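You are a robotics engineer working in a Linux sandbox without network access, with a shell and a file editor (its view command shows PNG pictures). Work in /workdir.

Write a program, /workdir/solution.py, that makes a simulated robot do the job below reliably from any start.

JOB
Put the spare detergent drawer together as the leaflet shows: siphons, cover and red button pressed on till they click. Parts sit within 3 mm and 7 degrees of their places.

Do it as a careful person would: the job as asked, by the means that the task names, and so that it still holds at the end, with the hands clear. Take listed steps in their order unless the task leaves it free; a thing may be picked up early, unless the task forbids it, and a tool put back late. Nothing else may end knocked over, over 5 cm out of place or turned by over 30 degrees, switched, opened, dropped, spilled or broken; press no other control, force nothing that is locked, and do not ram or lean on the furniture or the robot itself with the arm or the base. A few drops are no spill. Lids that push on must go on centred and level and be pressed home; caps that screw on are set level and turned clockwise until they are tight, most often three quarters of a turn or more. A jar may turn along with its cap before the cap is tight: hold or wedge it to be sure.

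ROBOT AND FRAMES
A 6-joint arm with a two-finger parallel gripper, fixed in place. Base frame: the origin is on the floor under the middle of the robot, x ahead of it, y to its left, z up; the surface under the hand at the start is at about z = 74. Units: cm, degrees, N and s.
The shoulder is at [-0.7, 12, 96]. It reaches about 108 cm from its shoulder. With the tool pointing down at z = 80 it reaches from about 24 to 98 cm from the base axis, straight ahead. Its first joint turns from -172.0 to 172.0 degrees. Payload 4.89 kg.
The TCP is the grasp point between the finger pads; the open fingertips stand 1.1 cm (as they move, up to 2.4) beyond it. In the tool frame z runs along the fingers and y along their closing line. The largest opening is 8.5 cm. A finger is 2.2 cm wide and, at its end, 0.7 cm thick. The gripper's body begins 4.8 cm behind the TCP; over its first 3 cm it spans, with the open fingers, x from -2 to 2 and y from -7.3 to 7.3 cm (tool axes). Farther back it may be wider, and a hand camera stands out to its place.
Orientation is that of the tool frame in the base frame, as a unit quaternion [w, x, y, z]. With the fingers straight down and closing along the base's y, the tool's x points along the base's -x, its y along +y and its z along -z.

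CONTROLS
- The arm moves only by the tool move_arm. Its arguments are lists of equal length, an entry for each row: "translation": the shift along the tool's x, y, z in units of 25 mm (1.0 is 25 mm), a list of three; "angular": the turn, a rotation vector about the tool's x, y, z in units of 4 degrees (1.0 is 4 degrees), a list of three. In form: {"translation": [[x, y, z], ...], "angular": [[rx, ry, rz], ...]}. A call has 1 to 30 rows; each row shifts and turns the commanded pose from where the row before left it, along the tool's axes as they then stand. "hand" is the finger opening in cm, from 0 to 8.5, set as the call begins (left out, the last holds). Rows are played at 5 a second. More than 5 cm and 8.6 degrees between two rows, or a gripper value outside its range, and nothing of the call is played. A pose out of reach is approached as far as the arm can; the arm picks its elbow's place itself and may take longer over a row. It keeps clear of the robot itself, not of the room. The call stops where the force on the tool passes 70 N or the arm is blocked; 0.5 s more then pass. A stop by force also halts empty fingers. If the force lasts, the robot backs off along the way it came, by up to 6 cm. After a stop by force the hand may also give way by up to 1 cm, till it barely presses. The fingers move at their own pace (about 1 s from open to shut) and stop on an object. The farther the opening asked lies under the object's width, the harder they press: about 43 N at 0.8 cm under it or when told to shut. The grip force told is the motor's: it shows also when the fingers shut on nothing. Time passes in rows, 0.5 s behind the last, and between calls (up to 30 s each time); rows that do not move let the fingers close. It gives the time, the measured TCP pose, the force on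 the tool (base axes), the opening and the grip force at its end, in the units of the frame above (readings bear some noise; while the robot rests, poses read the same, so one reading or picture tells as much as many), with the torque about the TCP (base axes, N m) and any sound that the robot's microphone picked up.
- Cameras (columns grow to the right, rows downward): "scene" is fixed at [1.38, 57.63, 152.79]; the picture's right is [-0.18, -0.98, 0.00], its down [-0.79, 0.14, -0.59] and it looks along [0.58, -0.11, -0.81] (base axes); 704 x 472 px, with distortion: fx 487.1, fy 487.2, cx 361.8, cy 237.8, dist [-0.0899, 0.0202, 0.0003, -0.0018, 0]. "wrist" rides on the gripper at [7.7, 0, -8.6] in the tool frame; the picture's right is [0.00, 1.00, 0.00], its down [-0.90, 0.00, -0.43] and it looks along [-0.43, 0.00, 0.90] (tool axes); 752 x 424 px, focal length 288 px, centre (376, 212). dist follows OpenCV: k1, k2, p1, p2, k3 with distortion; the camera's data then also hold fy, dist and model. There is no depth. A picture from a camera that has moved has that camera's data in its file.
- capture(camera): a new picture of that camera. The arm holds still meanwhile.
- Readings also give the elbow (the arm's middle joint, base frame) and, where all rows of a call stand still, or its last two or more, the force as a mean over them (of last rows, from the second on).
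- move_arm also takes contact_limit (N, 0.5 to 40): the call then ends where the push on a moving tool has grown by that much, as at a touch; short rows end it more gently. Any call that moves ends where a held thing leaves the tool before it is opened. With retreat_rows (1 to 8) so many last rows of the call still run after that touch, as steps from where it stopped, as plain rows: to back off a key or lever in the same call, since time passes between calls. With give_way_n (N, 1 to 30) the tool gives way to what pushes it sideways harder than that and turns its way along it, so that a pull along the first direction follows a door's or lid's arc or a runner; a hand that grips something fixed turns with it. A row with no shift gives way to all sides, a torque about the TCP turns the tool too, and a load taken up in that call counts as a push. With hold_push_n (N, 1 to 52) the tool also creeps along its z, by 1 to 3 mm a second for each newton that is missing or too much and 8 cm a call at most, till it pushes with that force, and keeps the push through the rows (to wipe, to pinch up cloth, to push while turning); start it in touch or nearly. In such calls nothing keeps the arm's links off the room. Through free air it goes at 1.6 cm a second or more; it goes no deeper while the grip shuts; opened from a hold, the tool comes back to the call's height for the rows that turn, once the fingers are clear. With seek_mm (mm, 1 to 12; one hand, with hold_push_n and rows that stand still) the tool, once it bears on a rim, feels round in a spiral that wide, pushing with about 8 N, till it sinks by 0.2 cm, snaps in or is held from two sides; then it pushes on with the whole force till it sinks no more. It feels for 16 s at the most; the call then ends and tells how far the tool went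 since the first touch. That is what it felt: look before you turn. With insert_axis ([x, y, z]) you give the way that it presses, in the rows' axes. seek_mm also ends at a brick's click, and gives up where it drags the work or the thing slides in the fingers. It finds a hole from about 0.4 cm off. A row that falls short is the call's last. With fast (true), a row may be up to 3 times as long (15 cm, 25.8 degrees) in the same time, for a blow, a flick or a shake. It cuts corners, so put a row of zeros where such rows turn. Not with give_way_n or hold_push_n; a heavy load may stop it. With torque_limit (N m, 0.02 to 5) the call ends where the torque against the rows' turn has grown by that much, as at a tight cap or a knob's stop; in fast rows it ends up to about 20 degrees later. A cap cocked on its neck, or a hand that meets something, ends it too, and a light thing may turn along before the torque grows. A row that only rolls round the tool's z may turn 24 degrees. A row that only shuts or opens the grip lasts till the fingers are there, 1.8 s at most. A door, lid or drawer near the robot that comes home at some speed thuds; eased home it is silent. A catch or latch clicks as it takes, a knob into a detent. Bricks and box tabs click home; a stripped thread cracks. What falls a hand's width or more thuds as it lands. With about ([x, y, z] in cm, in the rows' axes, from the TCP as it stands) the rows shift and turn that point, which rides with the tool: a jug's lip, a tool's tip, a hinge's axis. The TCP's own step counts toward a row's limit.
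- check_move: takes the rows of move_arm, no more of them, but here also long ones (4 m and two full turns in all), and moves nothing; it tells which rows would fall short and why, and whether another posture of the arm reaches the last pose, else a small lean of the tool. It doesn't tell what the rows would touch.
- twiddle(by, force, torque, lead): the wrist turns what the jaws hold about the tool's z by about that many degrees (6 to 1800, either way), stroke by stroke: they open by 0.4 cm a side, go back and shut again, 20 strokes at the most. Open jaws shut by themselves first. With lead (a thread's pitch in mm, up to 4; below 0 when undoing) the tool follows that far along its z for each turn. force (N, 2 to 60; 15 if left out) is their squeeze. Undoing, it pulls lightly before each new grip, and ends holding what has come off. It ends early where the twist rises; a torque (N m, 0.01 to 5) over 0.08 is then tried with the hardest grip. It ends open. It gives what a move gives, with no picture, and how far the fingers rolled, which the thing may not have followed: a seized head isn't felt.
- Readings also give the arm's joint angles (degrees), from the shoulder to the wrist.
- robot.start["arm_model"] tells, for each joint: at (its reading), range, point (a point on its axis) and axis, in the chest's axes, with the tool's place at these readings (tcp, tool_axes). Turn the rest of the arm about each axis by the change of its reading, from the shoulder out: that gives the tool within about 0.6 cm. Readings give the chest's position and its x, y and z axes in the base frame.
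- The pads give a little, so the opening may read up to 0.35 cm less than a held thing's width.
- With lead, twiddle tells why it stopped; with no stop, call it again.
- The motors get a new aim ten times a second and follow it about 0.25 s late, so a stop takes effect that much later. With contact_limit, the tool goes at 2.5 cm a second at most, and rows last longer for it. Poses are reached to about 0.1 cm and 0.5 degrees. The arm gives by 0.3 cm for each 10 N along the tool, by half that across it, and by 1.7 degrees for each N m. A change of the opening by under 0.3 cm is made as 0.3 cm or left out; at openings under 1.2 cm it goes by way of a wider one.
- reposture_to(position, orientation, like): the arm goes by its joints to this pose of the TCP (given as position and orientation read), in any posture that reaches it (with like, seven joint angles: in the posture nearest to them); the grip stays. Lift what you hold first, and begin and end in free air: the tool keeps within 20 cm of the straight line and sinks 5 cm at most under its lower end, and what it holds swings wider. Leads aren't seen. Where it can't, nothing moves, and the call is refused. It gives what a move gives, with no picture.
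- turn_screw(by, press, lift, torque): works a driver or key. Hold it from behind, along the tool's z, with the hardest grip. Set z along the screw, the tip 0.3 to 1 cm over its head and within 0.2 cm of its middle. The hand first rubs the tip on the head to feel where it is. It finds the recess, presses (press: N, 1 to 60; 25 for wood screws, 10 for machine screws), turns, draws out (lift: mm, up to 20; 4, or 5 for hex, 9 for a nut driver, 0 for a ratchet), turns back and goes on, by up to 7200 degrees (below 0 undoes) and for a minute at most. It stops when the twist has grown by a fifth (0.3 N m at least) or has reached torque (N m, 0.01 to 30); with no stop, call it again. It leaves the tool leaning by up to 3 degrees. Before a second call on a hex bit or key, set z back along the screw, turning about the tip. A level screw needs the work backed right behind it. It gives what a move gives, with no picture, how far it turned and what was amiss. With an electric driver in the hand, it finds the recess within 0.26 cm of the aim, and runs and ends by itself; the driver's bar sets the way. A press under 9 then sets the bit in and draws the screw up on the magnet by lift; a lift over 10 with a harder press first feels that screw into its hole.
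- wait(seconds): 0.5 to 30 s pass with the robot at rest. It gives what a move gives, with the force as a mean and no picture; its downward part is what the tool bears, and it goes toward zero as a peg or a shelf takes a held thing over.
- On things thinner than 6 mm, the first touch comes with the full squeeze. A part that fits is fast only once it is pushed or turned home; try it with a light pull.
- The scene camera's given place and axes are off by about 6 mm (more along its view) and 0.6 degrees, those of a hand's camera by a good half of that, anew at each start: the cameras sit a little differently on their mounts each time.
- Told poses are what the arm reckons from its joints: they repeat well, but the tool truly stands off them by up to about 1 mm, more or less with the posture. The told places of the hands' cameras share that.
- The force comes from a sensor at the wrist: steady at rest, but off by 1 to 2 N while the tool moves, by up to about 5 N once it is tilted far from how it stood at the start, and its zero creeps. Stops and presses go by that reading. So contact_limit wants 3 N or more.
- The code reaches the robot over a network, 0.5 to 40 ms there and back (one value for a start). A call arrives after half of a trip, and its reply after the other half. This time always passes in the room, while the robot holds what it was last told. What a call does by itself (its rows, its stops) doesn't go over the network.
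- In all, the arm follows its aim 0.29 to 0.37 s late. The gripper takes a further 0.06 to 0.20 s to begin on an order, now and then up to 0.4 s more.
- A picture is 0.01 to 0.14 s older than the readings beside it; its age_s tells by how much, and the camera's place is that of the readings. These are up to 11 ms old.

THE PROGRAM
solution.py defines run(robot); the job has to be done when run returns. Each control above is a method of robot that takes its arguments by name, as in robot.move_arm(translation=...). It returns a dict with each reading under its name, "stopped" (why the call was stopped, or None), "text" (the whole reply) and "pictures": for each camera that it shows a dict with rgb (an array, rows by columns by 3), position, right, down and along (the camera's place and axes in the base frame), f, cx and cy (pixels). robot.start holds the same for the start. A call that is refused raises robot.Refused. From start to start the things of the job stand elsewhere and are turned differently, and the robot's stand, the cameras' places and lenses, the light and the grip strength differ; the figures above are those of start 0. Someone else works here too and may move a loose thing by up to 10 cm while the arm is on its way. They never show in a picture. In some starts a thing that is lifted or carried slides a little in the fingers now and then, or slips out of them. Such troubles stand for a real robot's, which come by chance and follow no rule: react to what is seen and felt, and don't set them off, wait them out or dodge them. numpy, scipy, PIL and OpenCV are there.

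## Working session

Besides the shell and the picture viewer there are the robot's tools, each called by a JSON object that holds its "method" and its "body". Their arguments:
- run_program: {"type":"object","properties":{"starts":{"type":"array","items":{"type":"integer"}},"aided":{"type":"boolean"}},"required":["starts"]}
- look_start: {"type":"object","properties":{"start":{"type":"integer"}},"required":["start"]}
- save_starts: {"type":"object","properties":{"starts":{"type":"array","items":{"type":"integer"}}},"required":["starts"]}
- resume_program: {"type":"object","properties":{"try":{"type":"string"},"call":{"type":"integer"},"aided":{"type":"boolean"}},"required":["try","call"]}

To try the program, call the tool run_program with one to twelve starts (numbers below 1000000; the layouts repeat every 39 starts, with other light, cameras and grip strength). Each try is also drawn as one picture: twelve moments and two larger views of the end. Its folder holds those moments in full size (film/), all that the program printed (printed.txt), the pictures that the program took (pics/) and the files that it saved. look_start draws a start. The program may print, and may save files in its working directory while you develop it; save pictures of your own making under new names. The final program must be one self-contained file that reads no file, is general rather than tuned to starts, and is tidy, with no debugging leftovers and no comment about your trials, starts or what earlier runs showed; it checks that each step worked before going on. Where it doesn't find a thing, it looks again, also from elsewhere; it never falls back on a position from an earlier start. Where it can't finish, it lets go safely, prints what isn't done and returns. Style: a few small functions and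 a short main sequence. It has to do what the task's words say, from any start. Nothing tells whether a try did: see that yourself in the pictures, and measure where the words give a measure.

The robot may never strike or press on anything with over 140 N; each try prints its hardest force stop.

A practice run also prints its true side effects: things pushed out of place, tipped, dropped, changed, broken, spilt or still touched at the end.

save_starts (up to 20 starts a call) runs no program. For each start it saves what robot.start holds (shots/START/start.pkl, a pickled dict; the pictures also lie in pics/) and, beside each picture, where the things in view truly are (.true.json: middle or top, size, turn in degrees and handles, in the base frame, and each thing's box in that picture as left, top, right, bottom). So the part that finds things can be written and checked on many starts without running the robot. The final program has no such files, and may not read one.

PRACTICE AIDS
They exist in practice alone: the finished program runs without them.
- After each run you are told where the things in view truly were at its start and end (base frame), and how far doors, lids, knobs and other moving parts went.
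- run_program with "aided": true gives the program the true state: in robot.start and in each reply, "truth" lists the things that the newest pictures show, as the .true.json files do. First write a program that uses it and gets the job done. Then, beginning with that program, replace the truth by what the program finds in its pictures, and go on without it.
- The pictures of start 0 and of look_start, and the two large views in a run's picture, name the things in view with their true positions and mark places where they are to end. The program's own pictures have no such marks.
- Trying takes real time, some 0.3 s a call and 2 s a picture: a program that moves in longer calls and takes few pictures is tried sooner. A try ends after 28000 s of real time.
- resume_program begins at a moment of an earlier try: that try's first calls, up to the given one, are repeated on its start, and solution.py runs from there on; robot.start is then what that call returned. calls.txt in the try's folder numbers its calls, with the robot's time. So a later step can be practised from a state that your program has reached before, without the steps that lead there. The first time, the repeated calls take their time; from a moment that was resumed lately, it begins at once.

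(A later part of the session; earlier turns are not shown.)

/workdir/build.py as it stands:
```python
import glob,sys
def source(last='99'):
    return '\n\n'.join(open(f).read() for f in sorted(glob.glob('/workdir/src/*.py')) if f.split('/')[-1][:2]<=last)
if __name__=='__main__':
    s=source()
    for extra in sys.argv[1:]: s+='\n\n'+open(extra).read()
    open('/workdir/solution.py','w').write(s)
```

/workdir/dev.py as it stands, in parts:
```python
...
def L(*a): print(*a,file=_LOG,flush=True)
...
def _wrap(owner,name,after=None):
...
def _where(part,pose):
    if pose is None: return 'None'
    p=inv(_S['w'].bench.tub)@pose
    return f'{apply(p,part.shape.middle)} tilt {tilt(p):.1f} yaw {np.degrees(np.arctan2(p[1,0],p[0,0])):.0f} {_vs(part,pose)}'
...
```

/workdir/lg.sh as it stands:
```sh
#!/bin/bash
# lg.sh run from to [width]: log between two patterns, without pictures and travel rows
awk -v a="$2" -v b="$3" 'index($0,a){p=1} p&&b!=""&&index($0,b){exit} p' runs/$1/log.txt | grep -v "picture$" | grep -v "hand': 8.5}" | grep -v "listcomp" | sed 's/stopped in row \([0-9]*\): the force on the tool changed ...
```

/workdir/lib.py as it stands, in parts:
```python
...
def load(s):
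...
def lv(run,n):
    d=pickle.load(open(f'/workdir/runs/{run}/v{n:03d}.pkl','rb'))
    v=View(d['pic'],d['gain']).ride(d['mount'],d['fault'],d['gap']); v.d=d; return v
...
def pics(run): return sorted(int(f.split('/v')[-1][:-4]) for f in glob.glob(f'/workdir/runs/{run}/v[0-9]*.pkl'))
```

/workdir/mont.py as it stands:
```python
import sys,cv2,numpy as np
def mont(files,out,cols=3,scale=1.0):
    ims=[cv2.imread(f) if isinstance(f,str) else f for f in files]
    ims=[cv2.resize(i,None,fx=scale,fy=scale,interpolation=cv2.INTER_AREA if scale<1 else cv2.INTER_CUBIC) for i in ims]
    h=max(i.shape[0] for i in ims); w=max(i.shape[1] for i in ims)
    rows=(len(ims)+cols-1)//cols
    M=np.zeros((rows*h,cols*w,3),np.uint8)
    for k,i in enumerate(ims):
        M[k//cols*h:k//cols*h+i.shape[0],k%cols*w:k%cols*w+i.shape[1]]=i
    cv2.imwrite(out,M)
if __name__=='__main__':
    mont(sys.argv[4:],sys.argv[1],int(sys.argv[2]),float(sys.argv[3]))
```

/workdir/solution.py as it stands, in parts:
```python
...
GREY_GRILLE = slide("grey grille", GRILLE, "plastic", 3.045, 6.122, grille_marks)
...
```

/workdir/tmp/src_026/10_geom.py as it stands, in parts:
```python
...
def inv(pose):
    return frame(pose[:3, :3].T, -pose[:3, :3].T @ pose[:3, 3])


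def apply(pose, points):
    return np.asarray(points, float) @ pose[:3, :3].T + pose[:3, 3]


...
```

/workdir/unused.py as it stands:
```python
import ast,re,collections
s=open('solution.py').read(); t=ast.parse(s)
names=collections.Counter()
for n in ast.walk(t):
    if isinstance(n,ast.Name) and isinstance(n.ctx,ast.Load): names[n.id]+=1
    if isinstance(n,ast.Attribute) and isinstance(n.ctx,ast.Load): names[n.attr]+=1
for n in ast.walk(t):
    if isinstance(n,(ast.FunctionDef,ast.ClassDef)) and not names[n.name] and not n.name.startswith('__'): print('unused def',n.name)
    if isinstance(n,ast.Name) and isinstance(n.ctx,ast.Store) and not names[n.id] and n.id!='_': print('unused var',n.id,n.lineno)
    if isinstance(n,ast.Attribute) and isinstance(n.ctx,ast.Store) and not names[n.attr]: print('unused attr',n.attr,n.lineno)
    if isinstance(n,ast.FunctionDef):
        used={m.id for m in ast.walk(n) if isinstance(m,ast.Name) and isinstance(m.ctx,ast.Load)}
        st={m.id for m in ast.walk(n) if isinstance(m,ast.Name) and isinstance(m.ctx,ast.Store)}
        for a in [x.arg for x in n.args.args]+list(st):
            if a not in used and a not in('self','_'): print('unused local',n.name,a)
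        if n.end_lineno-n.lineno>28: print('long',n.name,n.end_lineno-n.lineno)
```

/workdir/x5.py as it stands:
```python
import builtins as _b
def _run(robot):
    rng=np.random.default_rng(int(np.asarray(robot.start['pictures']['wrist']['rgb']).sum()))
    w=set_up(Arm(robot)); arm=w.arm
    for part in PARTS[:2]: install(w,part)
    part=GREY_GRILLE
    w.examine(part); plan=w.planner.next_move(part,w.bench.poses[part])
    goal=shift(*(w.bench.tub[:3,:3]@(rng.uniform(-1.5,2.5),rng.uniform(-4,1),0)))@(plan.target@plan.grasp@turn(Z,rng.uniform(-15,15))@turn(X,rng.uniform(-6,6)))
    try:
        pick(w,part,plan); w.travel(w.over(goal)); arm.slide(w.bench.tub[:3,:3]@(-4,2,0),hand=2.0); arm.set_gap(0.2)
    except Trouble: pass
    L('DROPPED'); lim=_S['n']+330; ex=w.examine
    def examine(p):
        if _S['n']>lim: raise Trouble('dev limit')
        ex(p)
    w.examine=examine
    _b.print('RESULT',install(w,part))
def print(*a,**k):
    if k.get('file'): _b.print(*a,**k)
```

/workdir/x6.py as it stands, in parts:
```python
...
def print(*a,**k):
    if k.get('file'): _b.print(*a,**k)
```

```bash
cd /workdir && cat >> dev.py <<'E'
_wrap(Bench,'grille_in_tub',lambda r,*a: L('  in tub',_where(GREY_GRILLE,r)))
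E
sed -i 's/lim=_S\[.n.\]+330/lim=_S["n"]+260/' x5.py && python build.py dev.py x5.py && python -c "import ast;ast.parse(open('solution.py').read())"
```

```text
(no output)
```

{"method": "run_program", "body": {"starts": [0,3,6,14,8,16,21,5,15,136], "aided": true}}

```text
start 0: the program ran to its end; ended at 484 s after 199 calls; force stops 0; side effects: none; picture: runs/029_start0/film.png
truly, at the start (base frame, cm): teal liquid gate middle [42.5, 71.5, 78.0], turned -45.0 degrees; grey powder grille middle [68.0, 26.9, 78.0], turned -45.0 degrees; yellow gel insert middle [40.7, 64.1, 78.0], turned -138.0 degrees; drawer front panel middle [29.5, 48.6, 77.9], turned -168.0 degrees; blue siphon middle [43.5, 59.0, 77.0], turned -45.0 degrees; green siphon middle [48.6, 32.1, 74.9], turned 5.0 degrees; pale blue siphon cover middle [67.3, 39.7, 76.3], turned 63.0 degrees; red release button middle [81.0, 41.7, 76.3], turned -73.0 degrees; detergent drawer tub middle [56.5, 50.9, 77.4], turned -45.0 degrees; drawer work board middle [54.8, 49.1, 75.1], turned -45.0 degrees; drawer leaflet middle [73.4, 69.2, 87.3], turned -50.0 degrees
truly, at the end (base frame, cm): teal liquid gate middle [42.5, 71.5, 78.0], turned -45.0 degrees; grey powder grille middle [62.1, 52.2, 78.4], turned 135.0 degrees; yellow gel insert middle [40.7, 64.1, 78.0], turned -138.0 degrees; drawer front panel middle [29.5, 48.6, 77.9], turned -168.0 degrees; blue siphon middle [54.0, 44.1, 77.5], turned -118.0 degrees; green siphon middle [58.3, 48.4, 77.5], turned -13.0 degrees; pale blue siphon cover middle [67.3, 39.7, 76.3], turned 63.0 degrees; red release button middle [81.0, 41.7, 76.3], turned -73.0 degrees; detergent drawer tub middle [56.5, 50.8, 77.4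], turned -45.0 degrees; drawer work board middle [54.8, 49.1, 75.1], turned -45.0 degrees; drawer leaflet middle [73.4, 69.2, 87.3], turned -50.0 degrees
RESULT True

start 3: the program ran to its end; ended at 540 s after 228 calls; force stops 0; side effects: none; picture: runs/029_start3/film.png
truly, at the start (base frame, cm): teal liquid gate middle [56.6, 57.4, 78.0], turned -45.0 degrees; grey powder grille middle [82.1, 12.8, 78.0], turned -45.0 degrees; yellow gel insert middle [64.8, 51.4, 78.0], turned 82.0 degrees; drawer front panel middle [43.1, 36.1, 78.0], turned 87.0 degrees; blue siphon middle [62.7, 43.5, 76.0], turned -77.0 degrees; green siphon middle [76.4, 14.9, 76.0], turned -56.0 degrees; pale blue siphon cover middle [83.8, 26.5, 76.3], turned -45.0 degrees; red release button middle [87.0, 15.4, 76.3], turned 49.0 degrees
truly, at the end (base frame, cm): teal liquid gate middle [56.6, 57.4, 78.0], turned -45.0 degrees; grey powder grille middle [76.3, 38.0, 78.4], turned 135.0 degrees; yellow gel insert middle [64.8, 51.4, 78.0], turned 82.0 degrees; drawer front panel middle [43.1, 36.1, 78.0], turned 87.0 degrees; blue siphon middle [68.2, 29.9, 77.5], turned -60.0 degrees; green siphon middle [72.5, 34.3, 77.5], turned 76.0 degrees; pale blue siphon cover middle [83.8, 26.6, 76.3], turned -45.0 degrees; red release button middle [87.0, 15.4, 76.3], turned 49.0 degrees; detergent drawer tub middle [70.7, 36.7, 77.4], turned -45.0 degrees; drawer work board middle [68.9, 35.0, 75.1], turned -45.0 degrees; drawer leaflet middle [86.7, 55.0, 87.3], turned -41.0 degrees
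RESULT True

start 6: the program ran to its end; ended at 538 s after 221 calls; force stops 0; side effects: none; picture: runs/029_start6/film.png
truly, at the start (base frame, cm): teal liquid gate middle [53.1, 75.0, 78.0], turned -45.0 degrees; grey powder grille middle [78.5, 30.5, 78.0], turned -45.0 degrees; yellow gel insert middle [60.6, 71.3, 78.0], turned 5.0 degrees; drawer front panel middle [50.8, 54.2, 78.4], turned -138.0 degrees; blue siphon middle [50.8, 61.9, 76.0], turned 146.0 degrees; green siphon middle [67.0, 25.1, 74.9], turned 77.0 degrees; pale blue siphon cover middle [80.2, 44.2, 76.3], turned -45.0 degrees; red release button middle [87.3, 41.8, 76.3], turned 51.0 degrees
truly, at the end (base frame, cm): teal liquid gate middle [53.1, 75.0, 78.0], turned -45.0 degrees; grey powder grille middle [72.7, 55.7, 78.4], turned -45.0 degrees; yellow gel insert middle [60.6, 71.3, 78.0], turned 5.0 degrees; drawer front panel middle [50.8, 54.2, 78.4], turned -138.0 degrees; blue siphon middle [64.6, 47.7, 77.5], turned -37.0 degrees; green siphon middle [68.9, 52.0, 77.5], turned 29.0 degrees; pale blue siphon cover middle [80.2, 44.2, 76.3], turned -45.0 degrees; red release button middle [87.3, 41.8, 76.3], turned 51.0 degrees; detergent drawer tub middle [67.1, 54.4, 77.4], turned -45.0 degrees; drawer work board middle [65.4, 52.7, 75.1], turned -45.0 degrees; drawer leaflet middle [83.9, 73.4, 87.3], turned -46.0 degrees
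RESULT True

start 14: the program ran to its end; ended at 437 s after 183 calls; force stops 0; side effects: none; picture: runs/029_start14/film.png
truly, at the start (base frame, cm): teal liquid gate middle [56.6, 57.3, 78.0], turned -45.0 degrees; grey powder grille middle [82.1, 12.8, 78.0], turned -45.0 degrees; yellow gel insert middle [64.1, 53.2, 78.0], turned -31.0 degrees; drawer front panel middle [44.8, 31.2, 75.3], turned 167.0 degrees; blue siphon middle [55.8, 48.0, 76.0], turned -143.0 degrees; green siphon middle [56.1, 22.1, 74.9], turned -89.0 degrees; pale blue siphon cover middle [89.3, 24.4, 76.3], turned -58.0 degrees; red release button middle [74.3, 21.7, 76.3], turned -126.0 degrees
truly, at the end (base frame, cm): teal liquid gate middle [56.6, 57.3, 78.0], turned -45.0 degrees; grey powder grille middle [76.2, 38.1, 78.4], turned -45.0 degrees; yellow gel insert middle [64.1, 53.2, 78.0], turned -31.0 degrees; drawer front panel middle [44.8, 31.2, 75.3], turned 167.0 degrees; blue siphon middle [68.1, 30.0, 77.5], turned 59.0 degrees; green siphon middle [72.4, 34.3, 77.5], turned 165.0 degrees; pale blue siphon cover middle [89.3, 24.4, 76.3], turned -58.0 degrees; red release button middle [74.3, 21.7, 76.3], turned -126.0 degrees; detergent drawer tub middle [70.6, 36.7, 77.4], turned -45.0 degrees; drawer work board middle [68.9, 35.0, 75.1], turned -45.0 degrees; drawer leaflet middle [90.6, 53.5, 87.3], turned -44.0 degrees
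RESULT True

start 8: the program ran to its end; ended at 572 s after 239 calls; force stops 0; side effects: none; picture: runs/029_start8/film.png
truly, at the start (base frame, cm): teal liquid gate middle [49.6, 64.4, 78.0], turned -45.0 degrees; grey powder grille middle [75.0, 19.9, 78.0], turned -45.0 degrees; yellow gel insert middle [48.4, 57.3, 78.0], turned 133.0 degrees; drawer front panel middle [36.6, 41.1, 75.2], turned 148.0 degrees; blue siphon middle [52.9, 52.6, 76.0], turned -76.0 degrees; green siphon middle [62.2, 18.4, 74.9], turned -8.0 degrees; pale blue siphon cover middle [79.8, 31.7, 76.3], turned -9.0 degrees; red release button middle [91.6, 29.8, 76.3], turned 157.0 degrees; detergent drawer tub middle [63.6, 43.8, 77.4], turned -45.0 degrees; drawer work board middle [61.9, 42.1, 75.1], turned -45.0 degrees
truly, at the end (base frame, cm): teal liquid gate middle [49.6, 64.4, 78.0], turned -45.0 degrees; grey powder grille middle [69.2, 45.1, 78.4], turned -45.0 degrees; yellow gel insert middle [48.4, 57.3, 78.0], turned 133.0 degrees; drawer front panel middle [36.6, 41.1, 75.2], turned 148.0 degrees; blue siphon middle [61.1, 37.0, 77.5], turned -23.0 degrees; green siphon middle [65.4, 41.3, 77.5], turned 104.0 degrees; pale blue siphon cover middle [79.8, 31.7, 76.3], turned -9.0 degrees; red release button middle [91.6, 29.8, 76.3], turned 157.0 degrees; detergent drawer tub middle [63.6, 43.8, 77.4], turned -45.0 degrees; drawer leaflet middle [80.0, 62.4, 87.3], turned -44.0 degrees; drawer work board middle [61.9, 42.1, 75.1], turned -45.0 degrees
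RESULT True

start 16: the program ran to its end; ended at 511 s after 204 calls; force stops 0; side effects: none; picture: runs/029_start16/film.png
truly, at the start (base frame, cm): teal liquid gate middle [56.6, 64.4, 78.0], turned -45.0 degrees; grey powder grille middle [82.1, 19.9, 78.0], turned -45.0 degrees; yellow gel insert middle [62.0, 56.8, 78.0], turned -33.0 degrees; drawer front panel middle [57.3, 38.5, 78.4], turned -37.0 degrees; blue siphon middle [61.1, 65.2, 76.0], turned 65.0 degrees; green siphon middle [67.9, 19.3, 74.9], turned -52.0 degrees; pale blue siphon cover middle [85.9, 36.6, 76.3], turned 40.0 degrees; red release button middle [93.9, 28.1, 76.3], turned 121.0 degrees; drawer work board middle [68.9, 42.1, 75.1], turned -45.0 degrees; detergent drawer tub middle [70.7, 43.8, 77.4], turned -45.0 degrees
truly, at the end (base frame, cm): teal liquid gate middle [56.6, 64.4, 78.0], turned -45.0 degrees; grey powder grille middle [76.1, 45.1, 78.4], turned -45.0 degrees; yellow gel insert middle [62.0, 56.8, 78.0], turned -33.0 degrees; drawer front panel middle [57.3, 38.5, 78.4], turned -37.0 degrees; blue siphon middle [68.1, 37.0, 77.5], turned -119.0 degrees; green siphon middle [72.4, 41.3, 77.5], turned 60.0 degrees; pale blue siphon cover middle [85.9, 36.6, 76.3], turned 40.0 degrees; red release button middle [93.9, 28.1, 76.3], turned 122.0 degrees; detergent drawer tub middle [70.6, 43.8, 77.4], turned -45.0 degrees; drawer work board middle [68.9, 42.1, 75.1], turned -45.0 degrees; drawer leaflet middle [89.7, 60.6, 87.3], turned -41.0 degrees
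RESULT True

start 21: the program ran to its end; ended at 491 s after 206 calls; force stops 0; side effects: none; picture: runs/029_start21/film.png
truly, at the start (base frame, cm): teal liquid gate middle [46.0, 60.9, 78.0], turned -45.0 degrees; grey powder grille middle [71.5, 16.4, 78.0], turned -45.0 degrees; yellow gel insert middle [52.3, 55.2, 78.0], turned -45.0 degrees; drawer front panel middle [26.0, 45.3, 75.2], turned -43.0 degrees; blue siphon middle [47.7, 44.3, 76.0], turned 23.0 degrees; green siphon middle [52.0, 27.7, 76.0], turned -109.0 degrees; pale blue siphon cover middle [73.1, 27.3, 76.3], turned -28.0 degrees; red release button middle [85.9, 18.1, 75.0], turned -134.0 degrees
truly, at the end (base frame, cm): teal liquid gate middle [46.0, 60.9, 78.0], turned -45.0 degrees; grey powder grille middle [65.6, 41.5, 78.4], turned -45.0 degrees; yellow gel insert middle [52.3, 55.2, 78.0], turned -45.0 degrees; drawer front panel middle [26.0, 45.3, 75.2], turned -43.0 degrees; blue siphon middle [57.5, 33.5, 77.5], turned -107.0 degrees; green siphon middle [61.9, 37.8, 77.5], turned -167.0 degrees; pale blue siphon cover middle [73.1, 27.3, 76.3], turned -28.0 degrees; red release button middle [85.9, 18.1, 75.0], turned -134.0 degrees; detergent drawer tub middle [60.1, 40.2, 77.4], turned -45.0 degrees; drawer leaflet middle [74.8, 60.3, 87.3], turned -48.0 degrees; drawer work board middle [58.3, 38.6, 75.1], turned -45.0 degrees
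RESULT True

start 5: the program ran to its end; ended at 622 s after 262 calls; force stops 0; side effects: none; picture: runs/029_start5/film.png
truly, at the start (base frame, cm): teal liquid gate middle [42.5, 71.5, 78.0], turned -45.0 degrees; grey powder grille middle [68.0, 26.9, 78.0], turned -45.0 degrees; yellow gel insert middle [41.9, 63.1, 78.0], turned -59.0 degrees; drawer front panel middle [34.9, 57.6, 78.4], turned -45.0 degrees; blue siphon middle [53.5, 62.9, 76.0], turned 110.0 degrees; green siphon middle [52.6, 30.7, 75.5], turned -99.0 degrees; pale blue siphon cover middle [65.0, 39.5, 76.3], turned 151.0 degrees; red release button middle [76.1, 32.2, 76.3], turned 8.0 degrees; detergent drawer tub middle [56.5, 50.9, 77.4], turned -45.0 degrees; drawer work board middle [54.8, 49.1, 75.1], turned -45.0 degrees
truly, at the end (base frame, cm): teal liquid gate middle [42.5, 71.5, 78.0], turned -45.0 degrees; grey powder grille middle [62.1, 52.1, 78.4], turned 135.0 degrees; yellow gel insert middle [41.9, 63.1, 78.0], turned -59.0 degrees; drawer front panel middle [35.0, 57.6, 78.4], turned -45.0 degrees; blue siphon middle [54.0, 44.1, 77.5], turned -161.0 degrees; green siphon middle [58.3, 48.4, 77.5], turned 9.0 degrees; pale blue siphon cover middle [65.0, 39.5, 76.3], turned 151.0 degrees; red release button middle [76.1, 32.2, 76.3], turned 8.0 degrees; detergent drawer tub middle [56.5, 50.8, 77.4], turned -45.0 degrees; drawer work board middle [54.8, 49.1, 75.1], turned -45.0 degrees; drawer leaflet middle [75.2, 66.9, 87.3], turned -49.0 degrees
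RESULT True

start 15: the program ran to its end; ended at 845 s after 297 calls; force stops 0; side effects: none; picture: runs/029_start15/film.png
truly, at the start (base frame, cm): teal liquid gate middle [46.0, 68.0, 78.0], turned -45.0 degrees; grey powder grille middle [71.5, 23.4, 78.0], turned -45.0 degrees; yellow gel insert middle [52.5, 58.9, 78.0], turned -54.0 degrees; drawer front panel middle [38.5, 54.0, 78.4], turned -45.0 degrees; blue siphon middle [72.2, 45.0, 76.0], turned -180.0 degrees; green siphon middle [59.8, 20.8, 74.9], turned -99.0 degrees; pale blue siphon cover middle [73.2, 37.1, 76.3], turned -45.0 degrees; red release button middle [84.1, 30.3, 76.3], turned -55.0 degrees
truly, at the end (base frame, cm): teal liquid gate middle [46.0, 67.9, 78.0], turned -45.0 degrees; grey powder grille middle [65.7, 48.5, 78.4], turned 135.0 degrees; yellow gel insert middle [52.5, 58.9, 78.0], turned -54.0 degrees; drawer front panel middle [38.5, 54.0, 78.4], turned -45.0 degrees; blue siphon middle [57.6, 40.5, 77.5], turned -18.0 degrees; green siphon middle [61.9, 44.8, 77.5], turned -133.0 degrees; pale blue siphon cover middle [73.2, 37.1, 76.3], turned -45.0 degrees; red release button middle [84.1, 30.3, 76.3], turned -55.0 degrees; detergent drawer tub middle [60.1, 47.3, 77.4], turned -45.0 degrees; drawer leaflet middle [78.2, 63.0, 87.3], turned -44.0 degrees; drawer work board middle [58.3, 45.6, 75.1], turned -45.0 degrees
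RESULT True

start 136: the program ran to its end; ended at 686 s after 248 calls; force stops 0; side effects: none; picture: runs/029_start136/film.png
truly, at the start (base frame, cm): teal liquid gate middle [46.0, 68.0, 78.0], turned -45.0 degrees; grey powder grille middle [71.5, 23.4, 78.0], turned -45.0 degrees; yellow gel insert middle [54.5, 60.5, 78.0], turned -145.0 degrees; drawer front panel middle [31.4, 49.5, 78.0], turned -10.0 degrees; blue siphon middle [41.2, 58.6, 76.0], turned 128.0 degrees; green siphon middle [55.2, 24.5, 74.9], turned -79.0 degrees; pale blue siphon cover middle [72.3, 37.1, 76.3], turned 122.0 degrees; red release button middle [81.2, 33.4, 76.3], turned -78.0 degrees
truly, at the end (base frame, cm): teal liquid gate middle [46.0, 68.0, 78.0], turned -45.0 degrees; grey powder grille middle [65.5, 48.7, 78.4], turned 135.0 degrees; yellow gel insert middle [54.5, 60.5, 78.0], turned -145.0 degrees; drawer front panel middle [31.4, 49.5, 78.0], turned -10.0 degrees; blue siphon middle [57.5, 40.6, 77.5], turned 159.0 degrees; green siphon middle [61.8, 44.9, 77.5], turned -132.0 degrees; pale blue siphon cover middle [72.3, 37.1, 76.3], turned 122.0 degrees; red release button middle [81.2, 33.4, 76.3], turned -78.0 degrees; detergent drawer tub middle [60.0, 47.3, 77.4], turned -45.0 degrees; drawer leaflet middle [80.8, 58.7, 87.3], turned -46.0 degrees; drawer work board middle [58.3, 45.6, 75.1], turned -45.0 degrees
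RESULT True
```

```bash
cd /workdir && cp tmp/solution_026.py solution.py; for r in runs/029*; do echo "== $r"; awk '/DROPPED/{p=1} p' $r/log.txt | grep -E "TROUBLE|in tub|^cpu|  plan grey grille w" | cut -c1-170; done; echo; grep -c TROUBLE runs/029_start15/log.txt; ./lg.sh 029_start15 "INSTALL green" "PUT_DOWN" 170 | head -16
```

```text
== runs/029_start0
  in tub None
  plan grey grille w6.4 open 7.8 lean 12->21 tip [0.   0.08 3.16] side [0. 0. 1.] to [ 16.76 -22.17  -0.95]
  plan grey grille w6.4 open 7.8 lean 12->21 tip [0.   0.08 3.16] side [0. 0. 1.] to [ 13.92 -22.93  -0.95]
  plan grey grille w3.2 open 4.6 lean 39->45 tip [0.   0.28 4.81] side [ 0. -0.  1.] to [3.04 6.12 1.9 ]
  plan grey grille w3.2 open 4.6 lean 54->30 tip [0.   0.33 4.77] side [-0. -0.  1.] to [3.04 6.12 1.9 ]
cpu 115.420771066
== runs/029_start136
  in tub None
  plan grey grille w6.4 open 7.8 lean 4->4 tip [ 0.  -0.6  0.7] side [0. 0. 1.] to [ 17.27 -22.34  -0.12]
TROUBLE the fingers met something over the grey grille
  in tub None
  plan grey grille w6.4 open 7.8 lean 19->19 tip [ 0.   -0.34  0.61] side [0. 0. 1.] to [ 13.35 -23.72  -0.07]
  plan grey grille w3.2 open 4.6 lean 39->45 tip [0.   0.28 4.81] side [-0.  0.  1.] to [3.05 6.12 1.9 ]
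cpu 184.73977411
== runs/029_start14
  in tub [2.82 2.33 4.66] tilt 58.4 yaw 8 vs truth [ 0.02 -0.03  0.07] tilt 58
  plan grey grille w1.2 open 2.6 lean 58->0 tip [0.55 0.   4.6 ] side [-0.  0.  1.] to [3.05 6.12 0.45]
cpu 88.100794605
== runs/029_start15
  in tub None
  in tub None
  plan grey grille w3.2 open 4.6 lean 14->21 tip [ 0.   -0.07  6.2 ] side [0. 0. 1.] to [ 15.23 -27.83  -0.95]
  plan grey grille w3.2 open 4.6 lean 39->45 tip [0.   0.28 4.81] side [ 0. -0.  1.] to [3.05 6.12 1.9 ]
TROUBLE the fingers met something over the grey grille
  in tub None
  plan grey grille w6.4 open 7.8 lean 13->36 tip [0.   0.3  3.11] side [0. 0. 1.] to [ 15.23 -27.83  -0.95]
  plan grey grille w3.2 open 4.6 lean 39->45 tip [0.   0.28 4.81] side [ 0. -0.  1.] to [3.05 6.12 1.9 ]
  plan grey grille w3.2 open 4.6 lean 52->30 tip [0.   0.33 4.77] side [-0. -0.  1.] to [3.05 6.12 1.9 ]
cpu 239.547329056
== runs/029_start16
  in tub [3.3  6.26 5.03] tilt 63.1 yaw 33 vs truth [-0.07  0.09  0.05] tilt 63
  plan grey grille w1.2 open 2.6 lean 37->30 tip [-0.13  0.    4.42] side [ 0.16 -0.57  0.8 ] to [3.05 6.12 1.9 ]
cpu 117.814598777
== runs/029_start21
  in tub [2.91 4.33 5.54] tilt 56.2 yaw -152 vs truth [-0.01 -0.    0.12] tilt 56
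  plan grey grille w3.2 open 4.6 lean 56->0 tip [0.   0.55 4.85] side [-0. -0.  1.] to [3.04 6.12 0.45]
cpu 94.529201799
== runs/029_start3
  in tub [2.81 4.41 4.81] tilt 90.2 yaw -34 vs truth [-0.04 -0.1   0.05] tilt 90
  plan grey grille w5.9 open 7.3 lean 15->15 tip [-0.57  0.    2.95] side [-0. -0.  1.] to [ 14.35 -27.44  -0.49]
  plan grey grille w3.2 open 4.6 lean 39->45 tip [0.   0.28 4.81] side [0. 0. 1.] to [3.04 6.12 1.9 ]
cpu 118.575383086
== runs/029_start5
  in tub [3.1  6.07 3.41] tilt 179.7 yaw -144 vs truth [-0.04  0.    0.08] tilt 180
  plan grey grille w6.4 open 7.8 lean 0->0 tip [0.  0.  1.3] side [ 0. -0.  1.] to [ 16.01 -25.01   4.8 ]
  plan grey grille w6.4 open 7.8 lean 60->36 tip [0.   0.15 4.45] side [-0. -0.  1.] to [ 13.17 -25.77  -0.95]
  plan grey grille w3.2 open 4.6 lean 39->45 tip [0.   0.28 4.81] side [ 0. -0.  1.] to [3.05 6.12 1.9 ]
  plan grey grille w3.2 open 4.6 lean 39->45 tip [0.   0.28 4.81] side [0. 0. 1.] to [3.05 6.12 1.9 ]
cpu 120.394683046
== runs/029_start6
  in tub [3.11 7.47 4.67] tilt 74.7 yaw -113 vs truth [-0.02  0.09  0.04] tilt 74
  plan grey grille w4.6 open 6.0 lean 28->28 tip [-3.18 -0.72  2.3 ] side [ 0. -0.  1.] to [ 18.15 -26.86   0.95]
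  plan grey grille w3.2 open 4.6 lean 39->45 tip [0.   0.28 4.81] side [-0. -0.  1.] to [3.05 6.12 1.9 ]
cpu 139.412200534
== runs/029_start8
  in tub [3.21 7.03 4.68] tilt 59.0 yaw -3 vs truth [-0.04 -0.    0.11] tilt 59
  plan grey grille w1.2 open 2.6 lean 29->30 tip [-0.25  0.    4.64] side [-0. -0.  1.] to [3.05 6.12 1.9 ]
cpu 109.099445048

1
INSTALL green siphon
  locate green siphon 0.78 [ 18.5  -17.74  -0.2 ] tilt 87.1 yaw 139 vs truth [-0.07 -0.02 -0.04] tilt 86
  plan green siphon None
  plan green siphon None
  plan green siphon None
  plan green siphon w3.88 open 5.3 lean 16->16 tip [0.   0.   1.94] side [-0.  0.  1.] to [ 22.63 -26.37  -0.26]
  plan green siphon None
  plan green siphon w2.0 open 3.4 lean 41->45 tip [ 0.   -0.07  2.25] side [ 0. -0.  1.] to [ 24.  -25.   -1.1]
PICK green siphon
   #33 t106 6r h5.3 -> [ 18.81 -18.23   9.65] tilt 15.2 F[1. 0. 1.] gap 5.33/0  
   #34 t109 4r cl8 -> [ 18.83 -18.19   5.98] tilt 15.7 F[ 1. -1.  1.] gap 5.33/0  
  fit[pick] green siphon share 0.83 moved [ 0.03 -0.01  0.05] [0.2 0.4 0. ] vs truth [-0.02  0.02 -0.05] tilt 86
   #36 t110 4r {} -> [ 18.86 -18.19   5.43] tilt 15.6 F[ 1. -0.  1.] gap 5.33/0  
   #37 t114 14r cl7 -> [ 18.86 -18.18   1.97] tilt 15.6 F[ 0. -0.  1.] gap 5.33/0  
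   #38 t115 1r h2.88 -> [ 18.86 -18.18   1.98] tilt 15.6 F[1. 0. 1.] gap 3.89/29  
   #39 t117 8r {} -> [ 18.81 -18.18  11.14] tilt 15.5 F[ 1.  0. -0.] gap 3.89/29  
```

```bash
cd /workdir && for r in 029_start15 029_start136; do echo == $r; grep -B9 -A3 "TROUBLE the fingers met" runs/$r/log.txt | sed 's/stopped in row \([0-9]*\): the force on the tool changed.*/touch r\1/' | cut -c1-170; done
cat > t56.py <<'E'
from lib import *
import re
# when does the leaflet move, by the logged truth
for run in sys.argv[1:]:
    last=None
    for n in pics(run):
        d=pickle.load(open(f'runs/{run}/v{n:03d}.pkl','rb')); t=d['truth'].get('drawer leaflet')
        if t and last and np.abs(np.subtract(t['centre'],last[1])).max()>0.11: print(run,last,'->',n,t['centre'],'tub frame',apply(inv(d['tub']),t['centre']).round(1),t['yaw'],t['size'])
        if t: last=(n,t['centre'])
E
python t56.py 029_start15 029_start136 $(ls runs | grep -E "^(018|019|021|027|028)")
```

```text
== 029_start15
  plan grey grille None
  plan grey grille w3.2 open 4.6 lean 39->45 tip [0.   0.28 4.81] side [ 0. -0.  1.] to [3.05 6.12 1.9 ]
PICK grey grille
   #225 t632 21r {'hand': 4.6} -> [ 3.42 15.08 10.18] tilt 13.8 F[-1.  0. -1.] gap 4.63/0  
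   #226 t634 4r {'contact_limit': 8} -> [ 3.46 15.03  5.85] tilt 13.8 F[ 0.  0. -0.] gap 4.63/0  
   #227 picture
  fit[pick] grey grille share 0.70 moved [ 0.03  0.01 -0.05] [ 0.3 -0.4  0.2] vs truth [-0.09 -0.1   0.04] tilt 113
   #228 t636 4r {} -> [ 3.46 14.99  5.37] tilt 13.8 F[ 0.  0. -0.] gap 4.63/0  
   #229 t639 14r {'contact_limit': 7} -> [ 3.58 15.13  3.4 ] tilt 13.6 F[ 0.  1. -1.] gap 4.63/0 touch r11
TROUBLE the fingers met something over the grey grille
   #230 t640 6r {} -> [ 3.51 15.11 10.85] tilt 13.5 F[-0.  0. -1.] gap 4.63/0  
   #231 t645 21r {'hand': 8.5} -> [ 1.56 -3.45 13.36] tilt 24.3 F[0. 0. 2.] gap 8.52/0  
   #232 picture
== 029_start136
  plan grey grille None
  plan grey grille w6.4 open 7.8 lean 4->4 tip [ 0.  -0.6  0.7] side [0. 0. 1.] to [ 17.27 -22.34  -0.12]
PICK grey grille
   #174 t458 21r {'hand': 7.8} -> [ 1.11 14.03  9.43] tilt 3.5 F[-0. -1.  0.] gap 7.85/0  
   #175 t460 3r {'contact_limit': 8} -> [ 1.   13.99  6.5 ] tilt 3.5 F[ 0. -1. -0.] gap 7.85/0  
   #176 picture
  fit[pick] grey grille share 0.44 moved [-0.   -0.   -0.07] [-0.   0.4 -0. ] vs truth [ 0.02 -0.12  0.02] tilt 94
   #177 t461 4r {} -> [ 1.02 14.07  6.01] tilt 4.1 F[ 0. -1. -0.] gap 7.85/0  
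   #178 t465 15r {'contact_limit': 7} -> [ 1.04 13.93  2.97] tilt 4.4 F[-1. -1.  0.] gap 7.85/0 touch r15
TROUBLE the fingers met something over the grey grille
   #179 t467 6r {} -> [ 1.11 14.    9.79] tilt 3.9 F[-0. -1. -0.] gap 7.85/0  
   #180 t470 14r {'hand': 8.5} -> [ 1.48 -3.47 13.32] tilt 24.4 F[-0. -0. -1.] gap 8.53/0  
   #181 picture
029_start15 (227, [78.0, 62.8, 87.3]) -> 232 [78.2, 63.0, 87.3] tub frame [ 1.8 25.2 12.2] -44.0 [42.0, 19.3, 26.5]
029_start136 (205, [80.7, 58.5, 87.3]) -> 212 [80.8, 58.7, 87.3] tub frame [ 6.5 24.1 12.3] -46.0 [42.0, 19.3, 26.5]
```

```bash
cd /workdir && python build.py && awk 'length>120{print FILENAME": "FNR}' solution.py; python unused.py; python -c "import solution" && wc -l solution.py && md5sum solution.py && rm -rf tmp/src_030 && cp -r src tmp/src_030 && cp solution.py tmp/solution_030.py; grep -nE "open\(|pickle|truth|start [0-9]|import " solution.py; diff tmp/solution_022.py solution.py | grep -c '^[<>]'
```

```text
unused def run
1767 solution.py
910a70ab82287034b6f0e1b92caab618  solution.py
6:import functools
7:import itertools
8:import re
9:from collections import namedtuple
11:import cv2
12:import numpy as np
13:from scipy.optimize import least_squares
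14:from scipy.spatial.transform import Rotation
79
```

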